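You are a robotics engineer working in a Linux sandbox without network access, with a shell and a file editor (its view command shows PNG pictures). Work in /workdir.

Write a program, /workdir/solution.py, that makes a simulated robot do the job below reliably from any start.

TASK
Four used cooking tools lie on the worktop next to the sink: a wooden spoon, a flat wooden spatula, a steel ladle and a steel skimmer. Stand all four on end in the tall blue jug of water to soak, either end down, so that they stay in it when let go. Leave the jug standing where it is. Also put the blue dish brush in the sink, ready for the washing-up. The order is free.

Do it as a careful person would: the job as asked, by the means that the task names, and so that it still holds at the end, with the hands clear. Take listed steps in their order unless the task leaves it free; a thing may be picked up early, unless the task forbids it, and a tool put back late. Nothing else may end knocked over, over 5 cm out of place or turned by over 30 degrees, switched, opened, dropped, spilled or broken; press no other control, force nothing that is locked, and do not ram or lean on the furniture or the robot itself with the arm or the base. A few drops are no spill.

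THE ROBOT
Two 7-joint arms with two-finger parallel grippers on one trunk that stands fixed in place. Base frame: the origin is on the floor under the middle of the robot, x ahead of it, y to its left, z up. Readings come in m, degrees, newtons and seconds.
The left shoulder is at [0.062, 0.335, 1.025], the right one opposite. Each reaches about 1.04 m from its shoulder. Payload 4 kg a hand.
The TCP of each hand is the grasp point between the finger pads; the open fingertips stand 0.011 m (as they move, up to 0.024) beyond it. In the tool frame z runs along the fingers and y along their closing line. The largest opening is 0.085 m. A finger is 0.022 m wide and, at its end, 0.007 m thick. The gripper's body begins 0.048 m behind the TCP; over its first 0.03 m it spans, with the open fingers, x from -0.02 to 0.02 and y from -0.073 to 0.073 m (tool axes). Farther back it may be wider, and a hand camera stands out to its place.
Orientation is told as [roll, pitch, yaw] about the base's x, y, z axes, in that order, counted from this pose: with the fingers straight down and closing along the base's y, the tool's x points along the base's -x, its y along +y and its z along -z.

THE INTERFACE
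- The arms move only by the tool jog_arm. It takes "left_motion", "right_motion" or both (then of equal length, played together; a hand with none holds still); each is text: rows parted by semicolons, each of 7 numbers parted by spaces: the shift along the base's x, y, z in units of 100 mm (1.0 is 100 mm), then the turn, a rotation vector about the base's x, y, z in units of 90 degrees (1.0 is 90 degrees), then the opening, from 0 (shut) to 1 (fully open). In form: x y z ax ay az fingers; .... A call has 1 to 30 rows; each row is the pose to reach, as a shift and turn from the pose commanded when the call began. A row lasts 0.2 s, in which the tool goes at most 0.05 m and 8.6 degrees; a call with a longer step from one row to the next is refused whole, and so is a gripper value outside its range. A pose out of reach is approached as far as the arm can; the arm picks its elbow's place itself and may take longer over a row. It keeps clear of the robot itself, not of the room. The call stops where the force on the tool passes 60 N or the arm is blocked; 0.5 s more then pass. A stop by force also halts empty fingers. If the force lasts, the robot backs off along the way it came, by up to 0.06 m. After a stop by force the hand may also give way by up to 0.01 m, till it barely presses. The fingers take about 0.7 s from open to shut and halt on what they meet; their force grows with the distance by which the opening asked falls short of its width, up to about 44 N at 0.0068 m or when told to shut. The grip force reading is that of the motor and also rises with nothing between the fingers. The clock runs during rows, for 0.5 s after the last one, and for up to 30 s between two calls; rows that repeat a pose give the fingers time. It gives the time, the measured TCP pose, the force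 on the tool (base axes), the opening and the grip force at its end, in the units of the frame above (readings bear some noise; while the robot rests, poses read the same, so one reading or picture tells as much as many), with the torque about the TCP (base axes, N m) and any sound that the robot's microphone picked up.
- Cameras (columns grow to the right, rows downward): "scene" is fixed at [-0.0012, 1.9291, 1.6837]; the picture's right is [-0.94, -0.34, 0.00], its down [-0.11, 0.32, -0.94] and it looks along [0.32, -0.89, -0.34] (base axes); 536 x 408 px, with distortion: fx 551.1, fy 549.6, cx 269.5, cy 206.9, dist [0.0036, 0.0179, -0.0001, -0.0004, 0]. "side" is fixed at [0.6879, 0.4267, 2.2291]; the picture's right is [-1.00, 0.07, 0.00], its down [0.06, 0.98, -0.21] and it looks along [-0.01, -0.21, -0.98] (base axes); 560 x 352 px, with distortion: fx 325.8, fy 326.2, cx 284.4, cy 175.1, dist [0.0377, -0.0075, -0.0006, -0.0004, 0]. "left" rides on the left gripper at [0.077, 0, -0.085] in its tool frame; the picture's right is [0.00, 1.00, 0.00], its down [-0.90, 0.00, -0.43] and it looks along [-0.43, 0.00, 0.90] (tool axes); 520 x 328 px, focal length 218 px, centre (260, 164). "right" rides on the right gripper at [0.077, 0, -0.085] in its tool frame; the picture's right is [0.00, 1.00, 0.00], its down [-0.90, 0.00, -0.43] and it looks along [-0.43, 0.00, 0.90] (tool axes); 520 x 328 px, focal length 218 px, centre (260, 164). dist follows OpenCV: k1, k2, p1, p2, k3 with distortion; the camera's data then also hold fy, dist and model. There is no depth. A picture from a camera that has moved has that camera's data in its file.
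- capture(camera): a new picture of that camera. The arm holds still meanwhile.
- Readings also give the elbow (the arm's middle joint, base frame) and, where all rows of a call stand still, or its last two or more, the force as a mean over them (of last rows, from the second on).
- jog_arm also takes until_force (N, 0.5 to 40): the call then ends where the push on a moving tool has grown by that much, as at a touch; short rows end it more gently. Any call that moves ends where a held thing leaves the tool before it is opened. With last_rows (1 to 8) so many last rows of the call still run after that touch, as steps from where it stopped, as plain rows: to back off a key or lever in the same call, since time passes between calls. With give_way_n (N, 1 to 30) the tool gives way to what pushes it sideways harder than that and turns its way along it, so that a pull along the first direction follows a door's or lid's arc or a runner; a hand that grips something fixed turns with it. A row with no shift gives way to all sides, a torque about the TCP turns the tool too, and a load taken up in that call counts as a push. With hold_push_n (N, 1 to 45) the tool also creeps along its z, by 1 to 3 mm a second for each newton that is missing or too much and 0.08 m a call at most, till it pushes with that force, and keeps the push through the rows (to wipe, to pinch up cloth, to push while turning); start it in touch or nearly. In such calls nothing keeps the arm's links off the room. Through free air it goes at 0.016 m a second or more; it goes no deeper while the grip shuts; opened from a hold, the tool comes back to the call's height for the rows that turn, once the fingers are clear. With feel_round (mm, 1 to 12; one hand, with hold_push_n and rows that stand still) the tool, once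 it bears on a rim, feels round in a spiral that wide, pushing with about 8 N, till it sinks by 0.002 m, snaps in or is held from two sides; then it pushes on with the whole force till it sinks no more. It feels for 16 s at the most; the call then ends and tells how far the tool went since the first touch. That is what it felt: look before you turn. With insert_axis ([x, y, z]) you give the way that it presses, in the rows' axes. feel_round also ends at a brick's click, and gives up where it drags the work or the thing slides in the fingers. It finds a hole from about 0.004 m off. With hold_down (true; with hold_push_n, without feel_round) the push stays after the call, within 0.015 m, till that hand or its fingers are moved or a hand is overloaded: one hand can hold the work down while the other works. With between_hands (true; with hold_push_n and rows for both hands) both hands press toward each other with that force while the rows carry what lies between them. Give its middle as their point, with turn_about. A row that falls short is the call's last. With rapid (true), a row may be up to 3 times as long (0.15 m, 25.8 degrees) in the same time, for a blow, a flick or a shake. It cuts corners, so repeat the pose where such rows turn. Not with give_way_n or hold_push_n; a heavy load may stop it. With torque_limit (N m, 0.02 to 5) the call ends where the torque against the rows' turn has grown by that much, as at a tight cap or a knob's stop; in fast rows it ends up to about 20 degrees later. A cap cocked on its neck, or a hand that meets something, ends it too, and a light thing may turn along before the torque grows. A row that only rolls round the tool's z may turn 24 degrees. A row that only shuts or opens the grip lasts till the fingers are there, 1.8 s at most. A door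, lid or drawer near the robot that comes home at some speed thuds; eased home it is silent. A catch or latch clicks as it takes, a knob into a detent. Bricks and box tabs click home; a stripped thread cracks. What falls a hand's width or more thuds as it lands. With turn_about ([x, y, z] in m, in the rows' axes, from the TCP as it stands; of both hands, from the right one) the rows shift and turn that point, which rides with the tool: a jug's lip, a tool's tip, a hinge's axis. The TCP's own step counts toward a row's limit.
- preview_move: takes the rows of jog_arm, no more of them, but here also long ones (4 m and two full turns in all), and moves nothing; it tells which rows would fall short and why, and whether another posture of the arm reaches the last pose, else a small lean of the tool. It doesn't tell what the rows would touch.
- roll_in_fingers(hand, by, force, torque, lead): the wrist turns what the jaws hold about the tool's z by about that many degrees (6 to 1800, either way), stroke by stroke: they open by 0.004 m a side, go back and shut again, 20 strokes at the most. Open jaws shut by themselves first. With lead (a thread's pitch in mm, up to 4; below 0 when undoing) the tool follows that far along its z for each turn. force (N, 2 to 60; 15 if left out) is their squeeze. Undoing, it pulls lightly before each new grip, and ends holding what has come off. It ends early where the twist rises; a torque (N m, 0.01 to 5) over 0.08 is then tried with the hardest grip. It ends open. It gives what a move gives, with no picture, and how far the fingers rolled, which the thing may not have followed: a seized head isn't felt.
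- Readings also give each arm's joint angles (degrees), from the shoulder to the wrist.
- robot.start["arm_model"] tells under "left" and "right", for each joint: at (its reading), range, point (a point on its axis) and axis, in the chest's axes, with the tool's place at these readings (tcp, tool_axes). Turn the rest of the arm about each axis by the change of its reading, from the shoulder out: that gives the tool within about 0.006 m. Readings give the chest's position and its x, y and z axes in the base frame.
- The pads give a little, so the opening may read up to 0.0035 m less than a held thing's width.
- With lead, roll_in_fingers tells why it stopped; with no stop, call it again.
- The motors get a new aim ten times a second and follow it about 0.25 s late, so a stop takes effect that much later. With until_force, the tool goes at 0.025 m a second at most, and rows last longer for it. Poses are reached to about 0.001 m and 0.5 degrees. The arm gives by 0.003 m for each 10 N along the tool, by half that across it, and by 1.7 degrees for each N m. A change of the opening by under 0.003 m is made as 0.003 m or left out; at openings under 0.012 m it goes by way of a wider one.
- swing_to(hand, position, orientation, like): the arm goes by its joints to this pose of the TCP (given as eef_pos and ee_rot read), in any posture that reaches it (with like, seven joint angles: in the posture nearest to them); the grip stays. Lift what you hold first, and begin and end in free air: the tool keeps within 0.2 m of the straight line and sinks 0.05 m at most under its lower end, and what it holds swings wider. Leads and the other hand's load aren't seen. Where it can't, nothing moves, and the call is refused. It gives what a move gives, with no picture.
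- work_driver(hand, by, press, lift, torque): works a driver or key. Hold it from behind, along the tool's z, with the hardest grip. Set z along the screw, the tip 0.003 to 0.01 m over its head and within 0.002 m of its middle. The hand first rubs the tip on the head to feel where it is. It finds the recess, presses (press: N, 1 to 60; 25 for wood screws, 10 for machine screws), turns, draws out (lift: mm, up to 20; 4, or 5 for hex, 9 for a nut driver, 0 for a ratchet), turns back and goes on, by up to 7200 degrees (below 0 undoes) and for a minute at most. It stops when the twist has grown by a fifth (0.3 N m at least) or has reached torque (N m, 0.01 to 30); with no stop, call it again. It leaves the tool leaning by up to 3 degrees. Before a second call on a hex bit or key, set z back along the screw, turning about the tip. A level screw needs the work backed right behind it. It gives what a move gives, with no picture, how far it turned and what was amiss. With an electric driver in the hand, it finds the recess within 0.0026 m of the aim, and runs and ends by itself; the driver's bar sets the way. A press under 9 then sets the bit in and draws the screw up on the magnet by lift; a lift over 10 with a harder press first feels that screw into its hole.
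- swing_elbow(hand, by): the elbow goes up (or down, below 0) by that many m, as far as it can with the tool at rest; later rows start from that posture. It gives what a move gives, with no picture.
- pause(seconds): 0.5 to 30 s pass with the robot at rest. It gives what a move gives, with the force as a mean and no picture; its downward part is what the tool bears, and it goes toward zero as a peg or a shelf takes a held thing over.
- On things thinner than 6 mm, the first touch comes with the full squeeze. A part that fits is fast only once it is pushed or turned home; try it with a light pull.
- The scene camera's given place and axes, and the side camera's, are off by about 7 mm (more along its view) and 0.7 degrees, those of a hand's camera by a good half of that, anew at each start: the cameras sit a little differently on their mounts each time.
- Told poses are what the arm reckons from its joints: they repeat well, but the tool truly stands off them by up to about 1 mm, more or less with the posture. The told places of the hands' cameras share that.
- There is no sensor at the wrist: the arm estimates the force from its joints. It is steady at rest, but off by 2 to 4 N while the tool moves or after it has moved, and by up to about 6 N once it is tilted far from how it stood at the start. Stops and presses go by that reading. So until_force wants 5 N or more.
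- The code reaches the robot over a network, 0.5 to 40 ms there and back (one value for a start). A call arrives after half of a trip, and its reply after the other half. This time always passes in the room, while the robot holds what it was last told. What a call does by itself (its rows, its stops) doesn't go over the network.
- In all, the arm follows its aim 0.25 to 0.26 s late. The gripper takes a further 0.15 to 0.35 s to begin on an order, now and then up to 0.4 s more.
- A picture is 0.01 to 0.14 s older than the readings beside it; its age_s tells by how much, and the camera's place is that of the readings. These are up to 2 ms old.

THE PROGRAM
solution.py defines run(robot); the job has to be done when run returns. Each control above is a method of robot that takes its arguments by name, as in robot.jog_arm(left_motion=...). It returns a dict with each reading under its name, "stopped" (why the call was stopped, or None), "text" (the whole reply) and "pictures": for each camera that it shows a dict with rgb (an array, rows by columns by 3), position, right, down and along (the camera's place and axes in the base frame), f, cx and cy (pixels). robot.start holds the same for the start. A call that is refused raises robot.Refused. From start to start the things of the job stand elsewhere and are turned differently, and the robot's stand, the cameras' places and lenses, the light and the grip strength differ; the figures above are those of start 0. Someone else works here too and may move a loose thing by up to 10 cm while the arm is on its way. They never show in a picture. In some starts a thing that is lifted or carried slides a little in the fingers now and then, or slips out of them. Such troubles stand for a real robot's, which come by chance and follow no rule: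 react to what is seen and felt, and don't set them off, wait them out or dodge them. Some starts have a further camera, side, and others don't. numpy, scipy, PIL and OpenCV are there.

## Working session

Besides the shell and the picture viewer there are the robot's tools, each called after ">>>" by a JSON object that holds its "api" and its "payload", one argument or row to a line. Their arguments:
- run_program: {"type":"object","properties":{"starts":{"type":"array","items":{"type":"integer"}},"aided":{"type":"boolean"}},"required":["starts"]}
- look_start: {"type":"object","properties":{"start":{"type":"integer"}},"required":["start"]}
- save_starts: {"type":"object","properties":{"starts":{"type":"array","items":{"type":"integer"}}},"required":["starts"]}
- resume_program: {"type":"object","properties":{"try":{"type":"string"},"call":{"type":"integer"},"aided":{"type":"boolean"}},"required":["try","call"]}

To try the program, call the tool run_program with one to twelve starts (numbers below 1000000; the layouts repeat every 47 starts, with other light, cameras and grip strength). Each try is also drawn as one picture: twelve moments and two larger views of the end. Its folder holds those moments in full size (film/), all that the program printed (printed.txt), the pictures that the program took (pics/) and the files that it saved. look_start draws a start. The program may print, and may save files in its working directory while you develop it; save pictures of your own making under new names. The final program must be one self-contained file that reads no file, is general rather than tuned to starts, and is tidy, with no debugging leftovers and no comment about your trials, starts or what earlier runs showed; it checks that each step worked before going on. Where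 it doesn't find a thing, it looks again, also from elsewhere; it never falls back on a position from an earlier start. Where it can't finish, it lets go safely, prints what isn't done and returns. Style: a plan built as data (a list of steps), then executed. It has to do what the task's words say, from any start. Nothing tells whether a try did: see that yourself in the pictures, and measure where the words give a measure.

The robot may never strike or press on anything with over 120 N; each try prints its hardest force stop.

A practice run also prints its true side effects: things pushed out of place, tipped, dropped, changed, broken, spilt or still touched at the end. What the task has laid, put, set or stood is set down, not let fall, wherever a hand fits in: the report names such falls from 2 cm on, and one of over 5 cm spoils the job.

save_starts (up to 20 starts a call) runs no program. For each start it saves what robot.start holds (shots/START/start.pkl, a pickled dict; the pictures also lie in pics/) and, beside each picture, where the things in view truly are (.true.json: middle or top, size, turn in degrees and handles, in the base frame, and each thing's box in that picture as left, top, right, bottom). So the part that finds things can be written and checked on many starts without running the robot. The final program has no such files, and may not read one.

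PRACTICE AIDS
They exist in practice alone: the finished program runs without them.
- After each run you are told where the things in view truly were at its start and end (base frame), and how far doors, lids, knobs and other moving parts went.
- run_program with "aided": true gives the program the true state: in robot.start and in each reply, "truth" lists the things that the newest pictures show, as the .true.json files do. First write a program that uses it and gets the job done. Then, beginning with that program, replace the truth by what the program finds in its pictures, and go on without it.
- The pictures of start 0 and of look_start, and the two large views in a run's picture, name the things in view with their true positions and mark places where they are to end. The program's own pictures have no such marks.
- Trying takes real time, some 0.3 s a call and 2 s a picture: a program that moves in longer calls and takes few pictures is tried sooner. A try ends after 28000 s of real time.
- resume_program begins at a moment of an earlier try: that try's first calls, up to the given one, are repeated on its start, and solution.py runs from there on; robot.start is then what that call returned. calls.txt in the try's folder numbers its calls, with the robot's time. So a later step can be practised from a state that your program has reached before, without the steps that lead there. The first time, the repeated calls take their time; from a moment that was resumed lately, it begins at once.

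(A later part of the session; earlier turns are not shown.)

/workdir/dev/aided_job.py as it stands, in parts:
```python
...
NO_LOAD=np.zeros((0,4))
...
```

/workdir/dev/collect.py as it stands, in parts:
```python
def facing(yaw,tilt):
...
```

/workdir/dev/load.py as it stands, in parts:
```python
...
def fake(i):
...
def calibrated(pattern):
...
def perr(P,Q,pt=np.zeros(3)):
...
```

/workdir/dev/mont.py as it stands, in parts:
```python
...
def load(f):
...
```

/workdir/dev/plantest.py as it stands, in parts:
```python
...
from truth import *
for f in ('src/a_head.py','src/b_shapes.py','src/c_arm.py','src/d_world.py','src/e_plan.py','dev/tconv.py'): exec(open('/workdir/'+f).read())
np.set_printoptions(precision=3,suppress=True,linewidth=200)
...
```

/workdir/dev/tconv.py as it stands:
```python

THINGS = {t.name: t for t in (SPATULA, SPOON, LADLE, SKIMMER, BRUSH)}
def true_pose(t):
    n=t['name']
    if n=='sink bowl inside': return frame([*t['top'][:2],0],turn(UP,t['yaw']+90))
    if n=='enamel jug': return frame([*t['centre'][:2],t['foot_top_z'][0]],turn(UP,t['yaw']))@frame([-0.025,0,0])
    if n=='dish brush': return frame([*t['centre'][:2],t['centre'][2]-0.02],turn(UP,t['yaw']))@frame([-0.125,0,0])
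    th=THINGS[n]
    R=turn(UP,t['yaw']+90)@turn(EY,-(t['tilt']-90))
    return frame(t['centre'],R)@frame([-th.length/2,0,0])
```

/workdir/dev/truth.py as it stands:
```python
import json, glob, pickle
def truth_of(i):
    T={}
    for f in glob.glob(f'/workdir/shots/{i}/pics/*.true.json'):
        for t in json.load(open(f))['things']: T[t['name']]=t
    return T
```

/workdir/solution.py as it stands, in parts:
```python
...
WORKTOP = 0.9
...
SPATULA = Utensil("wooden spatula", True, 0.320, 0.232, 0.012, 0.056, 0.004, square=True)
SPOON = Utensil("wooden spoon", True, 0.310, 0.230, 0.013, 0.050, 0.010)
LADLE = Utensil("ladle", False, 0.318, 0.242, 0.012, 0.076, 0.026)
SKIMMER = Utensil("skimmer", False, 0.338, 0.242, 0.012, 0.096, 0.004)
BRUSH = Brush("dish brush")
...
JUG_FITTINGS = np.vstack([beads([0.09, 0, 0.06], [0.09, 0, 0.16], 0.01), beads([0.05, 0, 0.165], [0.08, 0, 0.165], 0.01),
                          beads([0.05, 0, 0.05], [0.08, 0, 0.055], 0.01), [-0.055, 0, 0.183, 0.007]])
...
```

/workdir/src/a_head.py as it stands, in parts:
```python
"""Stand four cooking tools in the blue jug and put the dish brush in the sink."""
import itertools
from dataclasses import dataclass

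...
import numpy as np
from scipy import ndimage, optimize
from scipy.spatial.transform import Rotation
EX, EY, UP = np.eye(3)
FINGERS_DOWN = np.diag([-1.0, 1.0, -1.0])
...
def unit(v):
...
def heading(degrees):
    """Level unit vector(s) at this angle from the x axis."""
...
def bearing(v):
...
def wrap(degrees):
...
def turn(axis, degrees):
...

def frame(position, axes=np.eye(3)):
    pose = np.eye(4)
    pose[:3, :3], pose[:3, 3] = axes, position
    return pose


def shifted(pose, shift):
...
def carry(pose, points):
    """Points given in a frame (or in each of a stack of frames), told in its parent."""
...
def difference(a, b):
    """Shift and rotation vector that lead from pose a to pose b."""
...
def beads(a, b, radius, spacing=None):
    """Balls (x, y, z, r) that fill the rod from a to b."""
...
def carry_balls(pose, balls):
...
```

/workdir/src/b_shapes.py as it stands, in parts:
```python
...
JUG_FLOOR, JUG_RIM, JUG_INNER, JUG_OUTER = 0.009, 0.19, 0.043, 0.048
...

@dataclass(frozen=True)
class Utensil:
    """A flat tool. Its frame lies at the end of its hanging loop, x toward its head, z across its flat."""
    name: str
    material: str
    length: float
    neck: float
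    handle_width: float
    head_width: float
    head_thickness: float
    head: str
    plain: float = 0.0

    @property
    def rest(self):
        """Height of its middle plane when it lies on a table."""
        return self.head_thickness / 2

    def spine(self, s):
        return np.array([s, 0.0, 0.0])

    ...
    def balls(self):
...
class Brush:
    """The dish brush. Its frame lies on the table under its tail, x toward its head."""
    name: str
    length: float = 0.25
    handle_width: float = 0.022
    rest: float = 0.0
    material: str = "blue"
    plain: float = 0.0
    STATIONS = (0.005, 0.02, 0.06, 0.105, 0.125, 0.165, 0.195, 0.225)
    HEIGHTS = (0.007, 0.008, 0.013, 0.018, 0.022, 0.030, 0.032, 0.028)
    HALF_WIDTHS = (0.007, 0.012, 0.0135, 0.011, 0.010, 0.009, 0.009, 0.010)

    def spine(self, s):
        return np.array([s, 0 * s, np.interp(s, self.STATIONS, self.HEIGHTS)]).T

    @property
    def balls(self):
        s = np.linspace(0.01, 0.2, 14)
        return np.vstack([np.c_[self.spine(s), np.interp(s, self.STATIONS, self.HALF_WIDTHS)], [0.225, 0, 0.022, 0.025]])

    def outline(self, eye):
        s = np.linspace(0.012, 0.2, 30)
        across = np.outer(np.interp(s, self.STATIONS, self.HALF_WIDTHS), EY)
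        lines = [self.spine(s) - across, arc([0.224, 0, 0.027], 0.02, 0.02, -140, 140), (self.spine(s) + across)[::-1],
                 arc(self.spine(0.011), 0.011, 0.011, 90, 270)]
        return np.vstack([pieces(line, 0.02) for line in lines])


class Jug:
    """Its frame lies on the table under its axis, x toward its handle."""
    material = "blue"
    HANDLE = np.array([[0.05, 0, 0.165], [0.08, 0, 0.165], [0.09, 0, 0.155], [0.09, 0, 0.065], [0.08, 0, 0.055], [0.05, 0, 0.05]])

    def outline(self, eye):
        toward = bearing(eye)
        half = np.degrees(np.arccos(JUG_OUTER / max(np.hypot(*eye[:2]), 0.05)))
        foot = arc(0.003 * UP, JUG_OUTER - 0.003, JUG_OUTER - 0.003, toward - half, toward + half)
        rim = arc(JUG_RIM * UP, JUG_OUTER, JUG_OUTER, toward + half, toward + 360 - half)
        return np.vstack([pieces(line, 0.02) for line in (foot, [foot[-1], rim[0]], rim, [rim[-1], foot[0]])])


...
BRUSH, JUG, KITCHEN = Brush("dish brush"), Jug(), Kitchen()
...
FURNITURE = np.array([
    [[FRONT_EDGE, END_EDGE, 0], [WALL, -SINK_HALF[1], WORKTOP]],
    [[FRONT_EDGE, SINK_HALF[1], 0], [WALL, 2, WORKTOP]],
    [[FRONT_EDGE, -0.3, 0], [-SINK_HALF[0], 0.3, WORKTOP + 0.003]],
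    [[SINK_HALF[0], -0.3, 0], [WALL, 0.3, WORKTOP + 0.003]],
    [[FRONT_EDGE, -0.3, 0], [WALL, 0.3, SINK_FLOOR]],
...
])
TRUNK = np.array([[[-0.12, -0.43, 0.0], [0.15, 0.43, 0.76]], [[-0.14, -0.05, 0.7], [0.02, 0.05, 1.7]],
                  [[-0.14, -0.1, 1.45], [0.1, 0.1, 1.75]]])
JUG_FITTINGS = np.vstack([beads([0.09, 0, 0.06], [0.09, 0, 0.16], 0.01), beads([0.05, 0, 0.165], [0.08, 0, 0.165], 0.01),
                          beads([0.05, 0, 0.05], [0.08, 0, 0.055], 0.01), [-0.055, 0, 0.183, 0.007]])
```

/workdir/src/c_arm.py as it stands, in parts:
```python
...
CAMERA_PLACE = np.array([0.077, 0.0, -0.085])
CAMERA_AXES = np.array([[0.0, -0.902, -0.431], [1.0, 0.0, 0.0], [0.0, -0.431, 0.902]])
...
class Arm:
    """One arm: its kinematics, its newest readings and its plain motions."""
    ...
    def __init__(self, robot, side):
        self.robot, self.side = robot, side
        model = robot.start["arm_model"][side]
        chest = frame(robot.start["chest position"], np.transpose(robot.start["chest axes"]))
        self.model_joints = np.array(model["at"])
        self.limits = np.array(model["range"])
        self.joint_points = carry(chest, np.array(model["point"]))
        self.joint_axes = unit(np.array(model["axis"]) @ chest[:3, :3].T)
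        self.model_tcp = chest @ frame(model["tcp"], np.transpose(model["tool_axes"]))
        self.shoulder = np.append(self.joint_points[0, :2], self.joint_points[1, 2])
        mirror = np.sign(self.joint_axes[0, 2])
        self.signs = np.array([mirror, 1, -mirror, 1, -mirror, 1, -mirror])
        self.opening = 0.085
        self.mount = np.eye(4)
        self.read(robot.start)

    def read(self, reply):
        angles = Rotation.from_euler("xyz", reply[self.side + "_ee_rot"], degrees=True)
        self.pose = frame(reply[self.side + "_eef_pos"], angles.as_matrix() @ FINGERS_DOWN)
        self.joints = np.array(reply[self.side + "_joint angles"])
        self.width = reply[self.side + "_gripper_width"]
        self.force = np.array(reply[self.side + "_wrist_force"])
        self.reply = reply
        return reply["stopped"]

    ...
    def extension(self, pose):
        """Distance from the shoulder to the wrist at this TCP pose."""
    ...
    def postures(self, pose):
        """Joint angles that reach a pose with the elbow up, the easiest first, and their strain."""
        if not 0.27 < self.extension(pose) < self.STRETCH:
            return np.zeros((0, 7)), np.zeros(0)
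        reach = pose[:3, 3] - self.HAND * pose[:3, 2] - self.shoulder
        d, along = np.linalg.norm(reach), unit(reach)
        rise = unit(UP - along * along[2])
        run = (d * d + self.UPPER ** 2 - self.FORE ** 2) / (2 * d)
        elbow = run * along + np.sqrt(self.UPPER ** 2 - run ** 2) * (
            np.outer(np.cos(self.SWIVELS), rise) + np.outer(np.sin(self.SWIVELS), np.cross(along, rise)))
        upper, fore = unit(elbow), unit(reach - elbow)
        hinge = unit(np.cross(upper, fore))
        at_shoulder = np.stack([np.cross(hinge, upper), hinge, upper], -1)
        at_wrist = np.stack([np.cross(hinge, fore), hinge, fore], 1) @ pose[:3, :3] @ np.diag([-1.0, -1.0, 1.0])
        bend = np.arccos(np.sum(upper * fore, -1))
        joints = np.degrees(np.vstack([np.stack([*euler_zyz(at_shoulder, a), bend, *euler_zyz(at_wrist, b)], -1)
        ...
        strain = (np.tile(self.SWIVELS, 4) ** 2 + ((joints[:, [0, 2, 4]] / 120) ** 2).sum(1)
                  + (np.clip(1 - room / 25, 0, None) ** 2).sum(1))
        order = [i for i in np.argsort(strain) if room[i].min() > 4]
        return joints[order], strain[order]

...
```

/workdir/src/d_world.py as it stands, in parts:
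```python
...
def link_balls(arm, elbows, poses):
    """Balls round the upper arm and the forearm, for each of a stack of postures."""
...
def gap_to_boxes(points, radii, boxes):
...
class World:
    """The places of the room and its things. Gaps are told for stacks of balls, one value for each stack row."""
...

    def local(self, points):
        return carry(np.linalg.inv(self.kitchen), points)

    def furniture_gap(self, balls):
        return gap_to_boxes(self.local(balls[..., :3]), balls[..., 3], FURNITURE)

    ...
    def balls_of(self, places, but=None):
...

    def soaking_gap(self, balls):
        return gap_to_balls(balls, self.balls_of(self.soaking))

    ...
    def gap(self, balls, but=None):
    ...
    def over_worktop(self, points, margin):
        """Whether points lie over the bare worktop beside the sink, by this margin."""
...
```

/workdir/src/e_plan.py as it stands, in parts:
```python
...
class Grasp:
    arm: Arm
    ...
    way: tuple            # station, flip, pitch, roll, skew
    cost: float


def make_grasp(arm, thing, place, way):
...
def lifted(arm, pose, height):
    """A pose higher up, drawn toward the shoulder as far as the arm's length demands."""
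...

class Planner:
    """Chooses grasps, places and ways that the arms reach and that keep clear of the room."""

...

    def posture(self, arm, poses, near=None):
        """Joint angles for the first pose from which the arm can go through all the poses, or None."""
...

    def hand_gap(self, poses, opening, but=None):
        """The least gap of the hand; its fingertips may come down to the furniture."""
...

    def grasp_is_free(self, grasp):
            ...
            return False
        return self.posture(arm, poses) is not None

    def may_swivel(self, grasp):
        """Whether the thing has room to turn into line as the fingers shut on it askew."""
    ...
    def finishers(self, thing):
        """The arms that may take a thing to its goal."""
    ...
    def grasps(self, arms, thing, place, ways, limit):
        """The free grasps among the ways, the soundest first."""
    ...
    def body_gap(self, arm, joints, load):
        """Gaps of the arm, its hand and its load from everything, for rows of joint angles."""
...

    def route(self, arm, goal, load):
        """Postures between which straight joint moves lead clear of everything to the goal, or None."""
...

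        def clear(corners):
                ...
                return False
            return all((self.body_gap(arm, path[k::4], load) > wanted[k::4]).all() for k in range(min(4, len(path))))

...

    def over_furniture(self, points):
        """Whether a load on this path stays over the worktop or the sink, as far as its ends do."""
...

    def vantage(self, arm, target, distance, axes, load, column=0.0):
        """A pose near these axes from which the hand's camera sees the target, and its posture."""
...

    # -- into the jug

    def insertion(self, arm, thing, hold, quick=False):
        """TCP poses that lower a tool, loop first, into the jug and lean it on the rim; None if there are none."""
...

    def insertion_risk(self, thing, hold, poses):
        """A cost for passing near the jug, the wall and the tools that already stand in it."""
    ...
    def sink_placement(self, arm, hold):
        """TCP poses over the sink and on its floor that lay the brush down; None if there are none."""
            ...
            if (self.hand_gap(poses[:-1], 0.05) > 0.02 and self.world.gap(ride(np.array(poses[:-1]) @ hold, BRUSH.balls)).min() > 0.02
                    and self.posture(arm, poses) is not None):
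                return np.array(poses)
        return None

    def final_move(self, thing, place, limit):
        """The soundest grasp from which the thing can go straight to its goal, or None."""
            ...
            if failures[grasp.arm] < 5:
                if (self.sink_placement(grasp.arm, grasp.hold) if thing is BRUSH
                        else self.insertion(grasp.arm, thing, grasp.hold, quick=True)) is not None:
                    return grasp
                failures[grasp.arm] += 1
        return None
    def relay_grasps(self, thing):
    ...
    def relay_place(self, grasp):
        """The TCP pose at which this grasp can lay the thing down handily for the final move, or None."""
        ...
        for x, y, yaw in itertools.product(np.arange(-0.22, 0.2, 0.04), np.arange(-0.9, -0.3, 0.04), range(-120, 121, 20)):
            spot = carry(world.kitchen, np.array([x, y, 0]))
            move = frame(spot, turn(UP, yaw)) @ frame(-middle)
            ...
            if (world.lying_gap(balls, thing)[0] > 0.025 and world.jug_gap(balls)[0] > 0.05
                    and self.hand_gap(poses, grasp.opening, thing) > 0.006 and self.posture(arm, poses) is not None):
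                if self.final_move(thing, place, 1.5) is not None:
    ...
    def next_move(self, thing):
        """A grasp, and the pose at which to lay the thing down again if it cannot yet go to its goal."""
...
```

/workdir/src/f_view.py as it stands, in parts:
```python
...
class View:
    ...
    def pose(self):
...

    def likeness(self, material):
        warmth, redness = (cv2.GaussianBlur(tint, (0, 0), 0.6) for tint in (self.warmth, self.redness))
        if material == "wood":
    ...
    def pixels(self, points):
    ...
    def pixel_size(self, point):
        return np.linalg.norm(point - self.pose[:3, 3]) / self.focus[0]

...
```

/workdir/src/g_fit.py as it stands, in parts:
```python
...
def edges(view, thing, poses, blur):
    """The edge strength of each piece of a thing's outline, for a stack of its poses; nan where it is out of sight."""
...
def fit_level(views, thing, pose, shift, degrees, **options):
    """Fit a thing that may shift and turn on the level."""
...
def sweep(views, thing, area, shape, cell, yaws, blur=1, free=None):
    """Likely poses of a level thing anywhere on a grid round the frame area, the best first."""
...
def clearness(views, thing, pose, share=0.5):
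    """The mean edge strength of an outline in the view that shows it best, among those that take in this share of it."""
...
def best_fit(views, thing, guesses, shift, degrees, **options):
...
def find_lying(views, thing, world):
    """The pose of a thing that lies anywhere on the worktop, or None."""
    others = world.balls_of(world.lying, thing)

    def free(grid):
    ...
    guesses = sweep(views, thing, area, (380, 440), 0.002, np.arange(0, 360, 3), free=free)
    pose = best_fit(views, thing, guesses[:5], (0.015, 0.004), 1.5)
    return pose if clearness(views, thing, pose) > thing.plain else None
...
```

View /tmp/m.png

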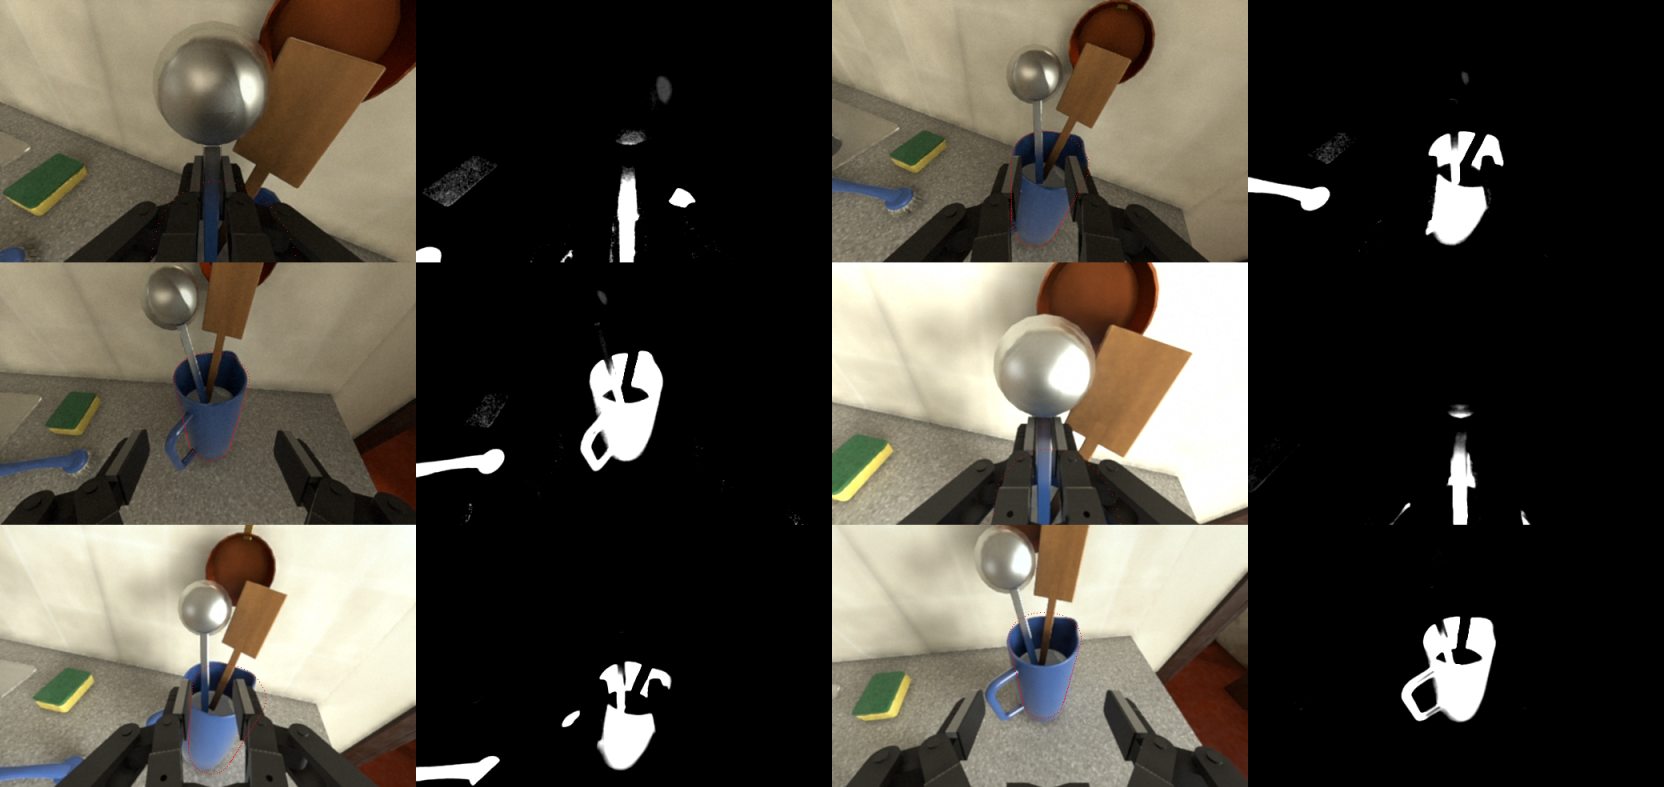

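```bash
cd /workdir; cat > /tmp/t.py <<'E'
exec(open('/workdir/dev/load.py').read())
rng=np.random.default_rng(1)
def ghost(v,th,P):
    # paint the thing out with worktop taken from beside it
    m=np.zeros(v.light.shape,np.uint8)
    for b in carry_balls(P,th.balls):
        u,w=v.pixels(b[:3]); cv2.circle(m,(int(u),int(w)),int((b[3]+0.012)/v.pixel_size(b[:3])),1,-1)
    import copy; g=copy.copy(v); g.cache={}
    ref=v.pixels(carry(K,np.array([-0.03,-0.62,0.9]))).astype(int)
    for k in('light','warmth','redness'):
        a=getattr(v,k); ok=((m==0)&~v.hidden).astype(np.float32); sm=cv2.GaussianBlur(a*ok,(0,0),12)/(cv2.GaussianBlur(ok,(0,0),12)+1e-6)
        setattr(g,k,np.where(m>0,sm+cv2.GaussianBlur(rng.normal(0,0.08 if k=='light' else 0.01,a.shape),(0,0),0.7),a).astype(np.float32))
    return g
for s in map(int,sys.argv[1:]):
    vs,T,K=calibrated(f'/workdir/runs/010_start{s}/cap_*.pkl'); near=[v for v in vs if v.tag=='near']; w=World(); w.kitchen=K
    o=f'{s:2d}'
    for th in (BRUSH,SPATULA,SPOON,LADLE,SKIMMER):
        w.lying={t:true_pose(T[t.name]) for t in THINGS.values() if t is not th}; P=true_pose(T[th.name])
        g=[ghost(v,th,P) for v in near]; p=find_lying(g,th,w)
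        q=fit_level(near,th,P,(0.004,0.003),1)[0]
        loc=[]
        for k in range(6):
            P2=shifted(P,heading(rng.uniform(0,360))*rng.uniform(0.03,0.1)); r=fit_level(near,th,P2,(0.004,0.003),1)[0]; loc.append(clearness(near,th,r))
        o+=' | %s true %.2f (%s) gone %.2f off %.2f'%(th.name[-5:],clearness(near,th,q),' '.join('%.2f'%clearness([v],th,q) for v in near),clearness(g,th,p) if p is not None else 0,max(loc))
    print(o,flush=True)
E
(python3 /tmp/t.py 0 1 3 4 5 7 & python3 /tmp/t.py 9 11 13 17 22 24; wait) 2>&1
```

```text
 0 | brush true 0.66 (0.00 0.66 0.66) gone 0.00 off 0.36 | atula true 0.70 (0.00 0.70 0.67) gone 0.45 off 0.37 | spoon true 0.63 (0.00 0.60 0.63) gone 0.73 off 0.41 | ladle true 0.58 (0.54 0.58 0.00) gone 0.35 off 0.32 | immer true 0.52 (0.52 0.48 0.42) gone 0.40 off 0.36
 9 | brush true 0.64 (0.00 0.64 0.63) gone 0.00 off 0.22 | atula true 0.61 (0.00 0.56 0.61) gone 0.41 off 0.37 | spoon true 0.58 (0.00 0.57 0.58) gone 0.67 off 0.09 | ladle true 0.52 (0.50 0.52 0.00) gone 0.39 off 0.36 | immer true 0.41 (0.40 0.41 0.37) gone 0.27 off 0.32
 1 | brush true 0.60 (0.00 0.60 0.57) gone 0.00 off 0.27 | atula true 0.62 (0.00 0.62 0.61) gone 0.00 off 0.25 | spoon true 0.59 (0.00 0.57 0.59) gone 0.60 off 0.20 | ladle true 0.51 (0.51 0.50 0.00) gone 0.36 off 0.31 | immer true 0.46 (0.46 0.45 0.42) gone 0.36 off 0.37
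11 | brush true 0.64 (0.61 0.64 0.63) gone 0.00 off 0.04 | atula true 0.62 (0.00 0.62 0.62) gone 0.42 off 0.48 | spoon true 0.58 (0.00 0.57 0.58) gone 0.62 off 0.40 | ladle true 0.54 (0.54 0.52 0.00) gone 0.36 off 0.40 | immer true 0.50 (0.50 0.45 0.44) gone 0.37 off 0.33
 3 | brush true 0.67 (0.62 0.67 0.64) gone 0.51 off 0.49 | atula true 0.71 (0.45 0.71 0.71) gone 0.45 off 0.10 | spoon true 0.66 (0.00 0.62 0.66) gone 0.69 off 0.27 | ladle true 0.63 (0.63 0.58 0.00) gone 0.39 off 0.41 | immer true 0.51 (0.51 0.46 0.36) gone 0.50 off 0.37
13 | brush true 0.71 (0.00 0.71 0.68) gone 0.38 off 0.31 | atula true 0.77 (0.56 0.77 0.73) gone 0.50 off 0.18 | spoon true 0.66 (0.00 0.65 0.66) gone 0.73 off 0.29 | ladle true 0.68 (0.58 0.68 0.00) gone 0.41 off 0.42 | immer true 0.52 (0.50 0.52 0.46) gone 0.36 off 0.43
 4 | brush true 0.71 (0.00 0.66 0.71) gone 0.38 off 0.29 | atula true 0.69 (0.00 0.67 0.69) gone 0.45 off 0.37 | spoon true 0.65 (0.00 0.60 0.65) gone 0.66 off 0.23 | ladle true 0.58 (0.58 0.54 0.00) gone 0.36 off 0.37 | immer true 0.52 (0.49 0.52 0.43) gone 0.30 off 0.34
17 | brush true 0.69 (0.00 0.69 0.00) gone 0.00 off 0.23 | atula true 0.63 (0.00 0.59 0.63) gone 0.42 off 0.35 | spoon true 0.60 (0.00 0.57 0.60) gone 0.66 off 0.22 | ladle true 0.57 (0.56 0.57 0.00) gone 0.37 off 0.38 | immer true 0.42 (0.42 0.41 0.42) gone 0.38 off 0.31
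 5 | brush true 0.67 (0.00 0.65 0.67) gone 0.00 off 0.56 | atula true 0.66 (0.00 0.66 0.66) gone 0.45 off 0.49 | spoon true 0.64 (0.00 0.62 0.64) gone 0.64 off 0.36 | ladle true 0.61 (0.56 0.61 0.00) gone 0.37 off 0.32 | immer true 0.47 (0.45 0.46 0.47) gone 0.41 off 0.37
22 | brush true 0.68 (0.59 0.68 0.65) gone 0.44 off 0.24 | atula true 0.67 (0.00 0.00 0.67) gone 0.00 off 0.48 | spoon true 0.61 (0.00 0.60 0.61) gone 0.69 off 0.16 | ladle true 0.56 (0.56 0.51 0.00) gone 0.36 off 0.36 | immer true 0.50 (0.50 0.47 0.40) gone 0.30 off 0.39
 7 | brush true 0.67 (0.00 0.67 0.67) gone 0.24 off 0.49 | atula true 0.65 (0.00 0.65 0.65) gone 0.48 off 0.49 | spoon true 0.63 (0.00 0.63 0.63) gone 0.74 off 0.18 | ladle true 0.56 (0.55 0.56 0.00) gone 0.42 off 0.38 | immer true 0.49 (0.49 0.48 0.46) gone 0.31 off 0.36
24 | brush true 0.66 (0.61 0.66 0.65) gone 0.41 off 0.18 | atula true 0.67 (0.00 0.66 0.67) gone 0.45 off 0.48 | spoon true 0.62 (0.00 0.59 0.62) gone 0.68 off 0.32 | ladle true 0.64 (0.58 0.64 0.00) gone 0.39 off 0.43 | immer true 0.49 (0.41 0.49 0.48) gone 0.42 off 0.37
```

```bash
cd /workdir; python3 - <<'E'
p='src/a_head.py'; s=open(p).read()
s=s.replace("import itertools\n","import copy\nimport itertools\n").replace("from scipy import ndimage, optimize","from scipy import optimize")
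open(p,'w').write(s)
p='src/f_view.py'; s=open(p).read()
s=s.replace('''    def likeness(self, material):
''','''    def without(self, balls):
        """The view less the pixels that these balls cover."""
        mask = self.hidden.astype(np.uint8)
        for ball, pixel in zip(balls, self.pixels(balls[:, :3])):
            cv2.circle(mask, tuple(np.rint(pixel).astype(int).tolist()), round((ball[3] + 0.002) / self.pixel_size(ball[:3])) + 1, 1, -1)
        rest = copy.copy(self)
        rest.hidden, rest.cache = mask > 0, {}
        return rest

    def likeness(self, material):
''')
s=s.replace("        return np.linalg.norm(point - self.pose[:3, 3]) / self.focus[0]","        return max((point - self.pose[:3, 3]) @ self.pose[:3, 2], 0.05) / self.focus[0]")
open(p,'w').write(s)
p='src/g_fit.py'; s=open(p).read()
old=s[s.index("    others = world.balls_of(world.lying, thing)\n"):s.index("    pose = best_fit(views, thing, guesses[:5]")]
new='''    views = [view.without(world.balls_of(world.lying, thing)) for view in views]
    area = world.kitchen @ frame([0, -0.63, WORKTOP + thing.rest])
    margin = 0.008 if thing.material == "grey" else -0.06
    guesses = sweep(views, thing, area, (380, 440), 0.002, np.arange(0, 360, 3), free=lambda grid: world.over_worktop(grid, margin))
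'''
s=s.replace(old,new)
open(p,'w').write(s)
E
python3 - <<'E'
s=open('/tmp/t.py').read()
s=s[:s.index("for s in map")]+'''
def meas(views,th,P):
    if P is None: return np.zeros(3)
    E=[edges(v,th,P[None],1)[0] for v in views]; E=[np.sort(e[np.isfinite(e)]) for e in E if np.isfinite(e).mean()>=0.5]
    return np.max([[e.mean(),e[:len(e)//2].mean(),e[:len(e)//4].mean()] for e in E]+[[0,0,0]],0)
R={}
for s in map(int,sys.argv[2:]):
    vs,T,K=calibrated(f'/workdir/runs/010_start{s}/cap_*.pkl'); near=[v for v in vs if v.tag=='near']; w=World(); w.kitchen=K; J=true_pose(T['enamel jug'])
    for th in (BRUSH,SPATULA,SPOON,LADLE,SKIMMER):
        w.lying={t:true_pose(T[t.name]) for t in THINGS.values() if t is not th}; P=true_pose(T[th.name])
        hide=np.vstack([w.balls_of(w.lying),carry_balls(J,np.vstack([beads([0,0,0.02],[0,0,0.17],0.052,0.02),JUG_FITTINGS]))])
        nv=[v.without(hide) for v in near]
        g=[ghost(v,th,P) for v in nv]; p=find_lying(g,th,w)
        q=find_lying(nv,th,w); e=perr(q,P,th.spine(0.2))
        if np.abs(e).max()>5: print('bad',s,th.name,e)
        loc=[]
        for k in range(8):
            P2=shifted(P,heading(rng.uniform(0,360))*rng.uniform(0.03,0.1)); r=fit_level(nv,th,P2,(0.004,0.003),1)[0]; loc.append(meas(nv,th,r))
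        R.setdefault(th.name,[]).append([meas(nv,th,q),meas(g,th,p),np.max(loc,0)])
pickle.dump(R,open(sys.argv[1],'wb'))
'''
open('/tmp/t.py','w').write(s)
E
(python3 /tmp/t.py /tmp/a.pkl 0 1 3 4 5 7 & python3 /tmp/t.py /tmp/b.pkl 9 11 13 17 22 24; wait) 2>&1; python3 - <<'E'
import pickle,numpy as np
np.set_printoptions(precision=2,suppress=True,linewidth=200)
A=pickle.load(open('/tmp/a.pkl','rb'));B=pickle.load(open('/tmp/b.pkl','rb'))
for k in A:
    r=np.array(A[k]+B[k]); print(k,'true min',r[:,0].min(0),'gone max',r[:,1].max(0),'off max',r[:,2].max(0))
E
```

```text
dish brush true min [0.61 0.5  0.42] gone max [0. 0. 0.] off max [0.6  0.49 0.38]
wooden spatula true min [0.67 0.63 0.6 ] gone max [0. 0. 0.] off max [0.51 0.25 0.03]
wooden spoon true min [0.58 0.49 0.37] gone max [0. 0. 0.] off max [0.43 0.2  0.06]
ladle true min [0.51 0.36 0.24] gone max [0.42 0.23 0.14] off max [0.5  0.31 0.22]
skimmer true min [0.43 0.31 0.22] gone max [0.5  0.26 0.18] off max [0.44 0.26 0.2 ]
```

```bash
cd /workdir; cp -r src /tmp/src_before_job; python3 - <<'E'
def edit(p,*pairs):
    s=open(p).read()
    for a,b in pairs:
        assert s.count(a)==1,(p,a,s.count(a)); s=s.replace(a,b)
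    open(p,'w').write(s)
def cut(p,a,b):
    s=open(p).read(); return s[s.index(a):s.index(b)] if b else s[s.index(a):]

edit('src/a_head.py',
('''def frame(position''','''def facing(yaw, tilt):
    """The axes of a hand with its camera on top, tilted up from fingers down toward this bearing."""
    return turn(UP, yaw) @ turn(EY, -tilt) @ turn(UP, 180) @ FINGERS_DOWN


def frame(position'''))
edit('src/b_shapes.py',
("    head: str\n    plain: float = 0.0\n","    head: str\n"),
('''    material: str = "blue"\n    plain: float = 0.0\n''','''    material: str = "blue"\n'''),
("HANDLE = np.array([[0.05, 0, 0.165], [0.08, 0, 0.165], [0.09, 0, 0.155], [0.09, 0, 0.065], [0.08, 0, 0.055], [0.05, 0, 0.05]])",
 "HANDLE = np.array([[0.05, 0, 0.165], [0.085, 0, 0.165], [0.095, 0, 0.155], [0.095, 0, 0.065], [0.085, 0, 0.055], [0.05, 0, 0.05]])"),
("TRUNK = np","UNEXPLORED = np.array([[[0.2, -2, 0], [2, 2, 1.08]], [[0.7, -2, 0], [2, 2, 3]], [[-2, 0.9, 0], [2, 2, 3]], [[-2, -2, 0], [2, -0.9, 3]]])\nTRUNK = np"),
(cut('src/b_shapes.py',"JUG_FITTINGS =",None),
 "JUG_FITTINGS = np.vstack([beads(a, b, 0.009) for a, b in zip(JUG.HANDLE, JUG.HANDLE[1:])] + [[-0.055, 0, 0.183, 0.007]])\n"
 "JUG_BALLS = np.vstack([beads([0, 0, 0.02], [0, 0, 0.17], 0.052, 0.02), JUG_FITTINGS])\n\n"))
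edit('src/c_arm.py',
("                  + (np.clip(1 - room / 25, 0, None) ** 2).sum(1))","                  + (np.clip(1 - np.c_[room, np.abs(joints[:, 5])] / 25, 0, None) ** 2).sum(1))"),
("        self.force = np.array(reply[self.side + \"_wrist_force\"])\n        self.reply = reply\n",""),
("        self.mount = np.eye(4)\n","        self.mount = np.eye(4)     # how the hand's camera is off its told place\n"))
edit('src/d_world.py',
("        return gap_to_boxes(self.local(balls[..., :3]), balls[..., 3], FURNITURE)",
 "        if self.kitchen is None:\n            return gap_to_boxes(balls[..., :3], balls[..., 3], UNEXPLORED)\n        return gap_to_boxes(self.local(balls[..., :3]), balls[..., 3], FURNITURE)"),
("    def soaking_gap(self","""    def cover(self, but):
        \"\"\"Balls that fill the jug and all the things but one.\"\"\"
        jug = np.zeros((0, 4)) if self.jug is None else carry_balls(self.jug, JUG_BALLS)
        return np.vstack([jug, self.balls_of(self.lying, but), self.balls_of(self.soaking, but)])

    def soaking_gap(self"""),
("    def local(self, points):","    def spot(self, x, y, z=WORKTOP):\n        return carry(self.kitchen, np.array([x, y, z]))\n\n    def local(self, points):"))

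P='src/e_plan.py'
edit(P,
("    cost: float\n","    cost: float\n    onward: tuple = ()    # TCP poses that are to follow the lift\n"),
("class Planner:",'''def upright(hold, yaw):
    """The axes of a held tool that stands on its loop while the fingers point along this bearing."""
    back = heading(yaw) * np.sign(hold[2, 2])
    return np.c_[UP, np.cross(back, UP), back]


class Planner:'''),
(cut(P,"    def posture(self","    def hand_gap"),'''    def postures(self, arm, poses):
        """Joint angles for each of the poses that lead on smoothly from where the arm stands, or None."""
        stages, cost, last = [], np.zeros(1), arm.joints[None]
        for pose in poses:
            options, strain = arm.postures(pose)
            if not len(options):
                return None
            steps = np.abs(last[:, None] - options)
            effort = ((steps / 70) ** 2).sum(-1) + 1e3 * (steps.max(-1) > 80) if stages else ((steps / 130) ** 2).sum(-1)
            total = cost[:, None] + effort
            stages.append((options, total.argmin(0)))
            cost, last = total.min(0) + strain / np.sqrt(len(poses)), options
        for pick in [i for i in np.argsort(cost) if cost[i] < 1e3][:6]:
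            chain = []
            for options, before in stages[::-1]:
                chain.insert(0, options[pick])
                pick = before[pick]
            if self.world.gap(link_balls(arm, *arm.forward(np.array(chain)))).min() > 0.03:
                return np.array(chain)
        return None

    def reaches(self, arm, poses):
        return self.postures(arm, poses) is not None

'''),
("        return self.posture(arm, poses) is not None\n\n    def may_swivel","        return self.reaches(arm, poses)\n\n    def may_swivel"),
(cut(P,"    def route(self","    def over_furniture"),'''    def is_clear(self, arm, corners, load):
        """Whether straight joint moves between these postures keep clear of everything, and carry a load steadily."""
        path = np.vstack([np.linspace(a, b, int(np.abs(b - a).max() / 4) + 2) for a, b in zip(corners, corners[1:])])
        ends = path[[0, -1]]
        if len(load):
            poses = arm.forward(path)[1]
            up = poses[:, 2, :3]
            sway = np.linalg.norm(up - up[0], axis=1) + np.linalg.norm(up - up[-1], axis=1) - np.linalg.norm(up[-1] - up[0])
            if sway.max() > 0.45 or not self.over_furniture(poses[:, :3, 3]):
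                return False
        from_ends = np.abs(path[:, None] - ends).max(-1)
        wanted = np.minimum(0.02 if len(load) else 0.035, (self.body_gap(arm, ends, load) - 0.004 + 0.0005 * from_ends).min(1))
        return all((self.body_gap(arm, path[k::4], load) > wanted[k::4]).all() for k in range(min(4, len(path))))

    def route(self, arm, goal, load):
        """Postures between which straight joint moves lead clear of everything to the goal, or None."""
        start = arm.joints
        if self.is_clear(arm, [start, goal], load):
            return [goal]
        random = np.random.default_rng(0)
        for spread in np.repeat([4, 8, 15, 25, 40], 40):
            shares = np.sort(random.uniform(0, 1, random.integers(1, 3)))
            detour = random.normal(0, spread, 7) * [0.6, 0.6, 0.4, 0.8, 0.5, 1, 0.5] - spread * np.eye(7)[1]
            vias = np.clip(start + np.outer(shares, goal - start) + detour, arm.limits[:, 0] + 12, arm.limits[:, 1] - 5)
            if self.is_clear(arm, [start, *vias, goal], load):
                return [*vias, goal]
        return None

'''),
(cut(P,"    def vantage(self","    # -- into the jug"),'''    def vantage(self, arm, target, distance, axes):
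        """A pose near these axes from which the empty hand's camera sees the target, or None."""
        sideways = unit(np.cross(target - arm.shoulder, UP))
        sight = unit(CAMERA_AXES @ [0.0, -0.15, 1.0])
        for tilt, farther in itertools.product((0, 10, -10, 20, 30, 40, 50), (0.0, 0.05, 0.1)):
            leaning = turn(sideways, tilt) @ axes
            pose = frame(target - leaning @ (CAMERA_PLACE + (distance + farther) * sight), leaning)
            joints = self.postures(arm, [pose])
            if joints is not None and self.body_gap(arm, joints, NO_LOAD)[0] > 0.03:
                return pose
        return None

'''),
(cut(P,"    def insertion(self","    def insertion_risk"),'''    def raising(self, arm, tool, start, hold):
        """TCP poses that swing a lifted tool upright, low over the worktop, to where the camera sees the jug; or None."""
        world, load, jug = self.world, carry_balls(hold, tool.balls), self.world.jug[:3, 3]
        options = []
        for x, y, askew in itertools.product(np.arange(-0.18, 0.13, 0.04), np.arange(-0.88, -0.35, 0.04), range(-40, 41, 10)):
            spot = world.spot(x, y, WORKTOP + 0.04)
            yaw = bearing(spot - arm.shoulder) + askew
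            pose = frame(spot, upright(hold, yaw)) @ np.linalg.inv(hold)
            aside = abs(wrap(bearing(jug - carry(pose, CAMERA_PLACE)) - yaw))
            distance = np.linalg.norm((jug - spot)[:2])
            if distance > 0.17 and 0.33 < arm.extension(pose) < 0.7:
                swing = wrap(yaw - bearing((start @ hold)[:3, 0]))
                cost = 4 * np.linalg.norm((spot - start[:3, 3])[:2]) + 2 * abs(distance - 0.27) + (askew / 60) ** 2 + (swing / 150) ** 2
                options.append((cost + min(((aside - 36) / 7) ** 2, 3) + 8 * max(0.0, -0.1 - x, -0.8 - y), swing, pose))
        for _, swing, stand in sorted(options, key=lambda option: option[0])[:60:2]:
            tilting = difference(start, frame(stand[:3, 3], turn(UP, -swing) @ stand[:3, :3]))[1]
            for clearance in (0.04, 0.07):
                poses = [start]
                for share in (1 / 3, 2 / 3, 1):
                    pose = frame(start[:3, 3] + share * (stand - start)[:3, 3],
                                 turn(UP, share * swing) @ Rotation.from_rotvec(share * tilting).as_matrix() @ start[:3, :3])
                    poses.append(shifted(pose, (WORKTOP + clearance - carry(pose, load[:, :3])[:, 2].min()) * UP))
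                chain = self.postures(arm, poses)
                if (chain is not None and self.body_gap(arm, chain[1:], load).min() > 0.022
                        and all(self.is_clear(arm, pair, load) for pair in zip(chain, chain[1:]))):
                    return poses[1:]
        return None

    def insertion(self, arm, tool, hold, blocked=(), quick=False):
        """TCP poses that bring a tool to the jug, lower it in loop first and lean it on the rim; None if there are none."""
        floor = self.world.jug[:3, 3] + JUG_FLOOR * UP
        away = bearing(floor - arm.shoulder)
        taken = [bearing(pose[:3, 0]) for pose in self.world.soaking.values()] + 2 * list(blocked)
        from_hand = np.linalg.inv(hold)
        options = []
        for side, approach, lean, tip_in in itertools.product(range(-100, 101, 20), range(-45, 46, 15), (21, 17, 12, 7), (0, 7, 14)):
            if abs(side - approach) > 75:
                continue
            toward, forward = heading(away + side), np.cross(heading(away), UP)
            tilts = [turn(forward, tip_in), turn(forward, tip_in), turn(forward, tip_in / 3),
                     turn(np.cross(UP, toward), 3), turn(np.cross(UP, toward), lean)]
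            entry = floor - 0.008 * toward + (JUG_RIM + 0.015) * UP
            tips = [entry - 0.12 * heading(away) + 0.01 * UP, entry, floor - 0.02 * toward + 0.09 * UP,
                    floor - 0.028 * toward, floor - 0.028 * toward]
            axes = upright(hold, away + approach)
            poses = np.array([frame(tip, tilt @ axes) @ from_hand for tip, tilt in zip(tips, tilts)])
            stretch = arm.extension(poses).max()
            if stretch < arm.STRETCH - 0.004:
                crowding = sum(max(0.0, 1 - abs(wrap(away + side - other)) / 45) for other in taken)
                cost = ((abs(side) - 20) / 60) ** 2 + (approach / 60) ** 2 + ((side - approach) / 90) ** 2 + 3 * crowding
                options.append((cost + ((21 - lean) / 8) ** 2 + tip_in / 20 + 20 * max(0.0, stretch - 0.71), poses))
        best, least = None, np.inf
        for cost, poses in sorted(options, key=lambda option: option[0]):
            if cost >= least or (quick and best is not None):
                break
            cost += self.insertion_risk(tool, hold, poses)
            if cost < least and self.reaches(arm, poses):
                best, least = poses, cost
        return best

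'''),
("                    and self.posture(arm, poses) is not None):\n                return np.array(poses)","                    and self.reaches(arm, poses)):\n                return np.array(poses)"),
('''                if (self.sink_placement(grasp.arm, grasp.hold) if thing is BRUSH
                        else self.insertion(grasp.arm, thing, grasp.hold, quick=True)) is not None:
                    return grasp
''','''                grasp.onward = self.way_on(grasp)
                if grasp.onward is not None:
                    return grasp
'''),
("    def final_move(self",'''    def way_on(self, grasp):
        """The first poses after the lift, if the thing can be taken to its goal from this grasp; else None."""
        arm, thing, hold = grasp.arm, grasp.thing, grasp.hold
        if thing is BRUSH:
            return None if self.sink_placement(arm, hold) is None else ()
        if self.insertion(arm, thing, hold, quick=True) is None:
            return None
        with self.world.lacking(thing):
            return self.raising(arm, thing, lifted(arm, grasp.pose, LIFT), hold)

    def final_move(self'''),
("> 0.006 and self.posture(arm, poses) is not None):","> 0.006 and self.reaches(arm, poses)):"),
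("spot = carry(world.kitchen, np.array([x, y, 0]))","spot = world.spot(x, y, 0)"),
("@dataclass\nclass Grasp:","NO_LOAD = np.zeros((0, 4))\nLIFT = 0.045\n\n\n@dataclass\nclass Grasp:"),
("self.body_gap(arm, path[k::4], load) > wanted","self.body_gap(arm, path[k::4], load) > wanted"))
edit('src/d_world.py',
("    def spot(self",'''    @contextlib.contextmanager
    def lacking(self, thing):
        """For a while, the world as it will be once this thing is picked up."""
        pose = self.lying.pop(thing)
        try:
            yield
        finally:
            self.lying[thing] = pose

    def spot(self'''))
edit('src/a_head.py',("import copy\n","import contextlib\nimport copy\n"))
E
cat > dev/plantest.py <<'E'
exec(open('/workdir/dev/load.py').read())
for i in map(int,sys.argv[1:]):
    r=fake(i); T=truth_of(i)
    arms=[Arm(r,'left'),Arm(r,'right')]; w=World(); w.kitchen=true_pose(T['sink bowl inside']); w.jug=true_pose(T['enamel jug'])
    w.lying={th:true_pose(T[n]) for n,th in THINGS.items()}; P=Planner(w,arms)
    for a in arms:
        s=np.sign(a.shoulder[1]); a.pose=frame(a.shoulder*[1,1,0]+0.38*heading(25.*s)+1.33*UP,facing(25*s,62)); a.joints=P.postures(a,[a.pose])[0]
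    out=[]; t0=time.time()
    for th in (BRUSH,SPATULA,LADLE,SKIMMER,SPOON):
        s=th.name.split()[-1]+':'
        try:
            for k in range(3):
                g,pose=P.next_move(th); s+=' %s(%.2f %d p%d r%d s%d)'%(g.arm.side[0],*g.way)
                if pose is None: break
                w.lying[th]=pose@g.hold; s+='>'
            del w.lying[th]
            if th is not BRUSH:
                st=g.onward[-1]; s+=' st%s a%d'%(w.local(st[:3,3]).round(2),wrap(bearing(w.jug[:3,3]-carry(st,CAMERA_PLACE))-bearing(st[:3,2])))
                ps=P.insertion(g.arm,th,g.hold); fin=ps[-1]@g.hold; d=heading(bearing(fin[:3,0]))
                ch=P.postures(g.arm,[g.pose,*g.onward]); keep=g.arm.joints; g.arm.joints=ch[-1]; c2=P.postures(g.arm,ps); rt=P.route(g.arm,c2[0],carry_balls(g.hold,th.balls)); g.arm.joints=keep
                s+=' rt%s dq%d'%(rt and len(rt),np.abs(c2[0]-ch[-1]).max())
                s+=' [a%d l%d r%.1f]'%(wrap(bearing(d)-bearing(w.jug[:3,3]-g.arm.shoulder)),round(np.degrees(np.arccos(fin[2,0]))),P.insertion_risk(th,g.hold,ps))
                w.soaking[th]=leaning(w.jug,np.array([[bearing(d),0,bearing(fin[:3,2])]]))[0]
        except Trouble as e: s+=' FAIL'; w.lying.pop(th,None)
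        out.append(s)
    print(i,'r=%.2f'%min(np.linalg.norm((w.jug[:3,3]-a.shoulder)[:2]) for a in arms),'%.0fs'%(time.time()-t0),' | '.join(out),flush=True)
E
export OMP_NUM_THREADS=1; (python3 dev/plantest.py 0 1 4 5 & python3 dev/plantest.py 9 11 13 21; wait) 2>&1
```

```text
9 r=0.73 4s brush: r(0.14 1 p0 r0 s0) | spatula: r(0.22 1 p0 r0 s0) st[ 0.04 -0.52  1.18] a-33 rt1 dq45 [a-20 l17 r0.0] | ladle: r(0.22 1 p0 r0 s0) st[-0.03 -0.75  1.16] a37 rt2 dq111 [a60 l17 r0.4] | skimmer: r(0.22 1 p0 r0 s0) st[-0.   -0.65  1.16] a-35 rt3 dq120 [a-60 l17 r1.4] | spoon: r(0.21 1 p0 r0 s0) st[ 0.04 -0.52  1.18] a-34 rt1 dq40 [a20 l12 r1.4]
0 r=0.98 9s brush: l(0.14 -1 p20 r-16 s-15) | spatula: FAIL | ladle: r(0.22 1 p0 r0 s0) st[-0.11 -0.83  1.16] a35 rt1 dq39 [a60 l17 r0.0] | skimmer: r(0.22 1 p0 r0 s0) st[-0.12 -0.69  1.16] a-34 rt1 dq57 [a-60 l12 r0.9] | spoon: l(0.21 1 p0 r0 s0)> r(0.21 1 p0 r0 s0) st[-0.12 -0.65  1.18] a-34 rt1 dq48 [a0 l7 r0.0]
11 r=0.77 7s brush: r(0.14 1 p0 r0 s0) | spatula: r(0.22 1 p0 r0 s0) st[ 0.04 -0.44  1.15] a-36 rt1 dq73 [a20 l17 r0.2] | ladle: r(0.22 1 p0 r0 s0) st[ 0.05 -0.71  1.16] a37 rt1 dq41 [a60 l17 r1.6] | skimmer: r(0.22 1 p0 r0 s0) st[-0.03 -0.66  1.16] a-35 rtNone dq149 [a-40 l7 r0.3] | spoon: r(0.21 1 p0 r0 s0) st[-0.04 -0.4   1.15] a-34 rt2 dq123 [a100 l17 r2.4]
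1 r=0.91 4s brush: l(0.14 -1 p40 r-8 s0) | spatula: r(0.22 1 p0 r0 s0) st[-0.04 -0.61  1.15] a-35 rt1 dq39 [a-20 l17 r0.0] | ladle: r(0.22 1 p0 r0 s0) st[-0.07 -0.79  1.16] a38 rt2 dq109 [a60 l17 r0.4] | skimmer: r(0.22 1 p0 r0 s0) st[-0.12 -0.65  1.16] a-32 rt1 dq64 [a-60 l17 r1.4] | spoon: r(0.21 1 p10 r-4 s0) st[-0.04 -0.56  1.15] a-32 rt1 dq29 [a20 l12 r1.9]
13 r=0.80 4s brush: l(0.14 1 p30 r8 s0) | spatula: r(0.22 1 p0 r0 s0) st[-0.12 -0.6   1.18] a-38 rt1 dq44 [a-20 l17 r0.0] | ladle: r(0.22 1 p0 r0 s0) st[-0.08 -0.68  1.16] a-34 rt3 dq98 [a60 l17 r0.4] | skimmer: r(0.22 1 p0 r0 s0) st[-0.12 -0.64  1.16] a-38 rt1 dq48 [a-60 l17 r1.4] | spoon: r(0.21 1 p10 r-4 s0) st[-0.12 -0.6   1.15] a-34 rt1 dq37 [a20 l12 r1.9]
4 r=0.96 4s brush: l(0.14 -1 p40 r16 s15) | spatula: r(0.22 1 p0 r0 s0) st[-0.12 -0.45  1.18] a-37 rt1 dq63 [a-20 l17 r0.0] | ladle: r(0.22 1 p0 r0 s0) st[-0.08 -0.76  1.16] a36 rt2 dq132 [a40 l17 r0.8] | skimmer: r(0.22 1 p0 r0 s0) st[-0.08 -0.72  1.19] a36 rt1 dq46 [a-60 l17 r1.4] | spoon: l(0.21 -1 p10 r0 s0)> r(0.21 1 p0 r0 s0) st[-0.11 -0.49  1.18] a-37 rt1 dq102 [a80 l17 r1.8]
21 r=0.94 4s brush: l(0.14 1 p40 r8 s0) | spatula: r(0.22 1 p0 r0 s0) st[-0.12 -0.45  1.18] a-38 rt1 dq63 [a-20 l17 r0.0] | ladle: r(0.22 1 p0 r0 s0) st[-0.12 -0.76  1.19] a34 rt3 dq87 [a60 l17 r0.4] | skimmer: r(0.22 1 p0 r0 s0) st[-0.12 -0.72  1.16] a34 rt1 dq50 [a-60 l17 r1.4] | spoon: l(0.21 -1 p10 r0 s0)> r(0.21 1 p0 r0 s0) st[-0.11 -0.49  1.18] a-37 rt1 dq83 [a20 l12 r1.7]
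5 r=0.82 4s brush: l(0.14 1 p0 r0 s0) | spatula: l(0.22 1 p0 r0 s0) st[-0.   -0.45  1.15] a-33 rtNone dq121 [a-20 l17 r0.0] | ladle: l(0.22 1 p5 r4 s0) st[-0.08 -0.67  1.19] a31 rt1 dq28 [a60 l17 r0.4] | skimmer: l(0.22 1 p0 r0 s0) st[-0.08 -0.67  1.16] a34 rt3 dq115 [a-60 l17 r1.4] | spoon: l(0.21 1 p0 r0 s0) st[ 0.08 -0.4   1.15] a-35 rt2 dq124 [a20 l12 r1.4]
```

```bash
cd /workdir; cat > /tmp/t.py <<'E'
exec(open('/workdir/dev/load.py').read())
i=0
r=fake(i); T=truth_of(i)
arms=[Arm(r,'left'),Arm(r,'right')]; w=World(); w.kitchen=true_pose(T['sink bowl inside']); w.jug=true_pose(T['enamel jug'])
w.lying={th:true_pose(T[n]) for n,th in THINGS.items() if th is not BRUSH}; P=Planner(w,arms)
for a in arms:
    s=np.sign(a.shoulder[1]); a.pose=frame(a.shoulder*[1,1,0]+0.38*heading(25.*s)+1.33*UP,facing(25*s,62)); a.joints=P.postures(a,[a.pose])[0]
th=SPATULA
ways = itertools.product([th.neck - 0.017], [1], range(-15, 16, 5), range(-12, 13, 4), [0])
print([g.way for g in P.grasps(P.finishers(th),th,w.lying[th],ways,1.5)])
for g in itertools.islice(P.relay_grasps(th),3): print(g.arm.side,g.way)
ow=P.way_on
def wo(g):
    a=P.insertion(g.arm,th,g.hold,quick=True); r=ow(g); print('  way_on',g.way,w.local(g.pose[:3,3]),a is not None,r is not None); return r
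P.way_on=wo
g=next(P.relay_grasps(th)); print(P.relay_place(g))
E
python3 /tmp/t.py
```

```text
[]
left (0.21500000000000002, 1, 0, 0, 0)
left (0.21500000000000002, -1, 0, 0, 0)
left (0.19, 1, 0, 0, 0)
None
```

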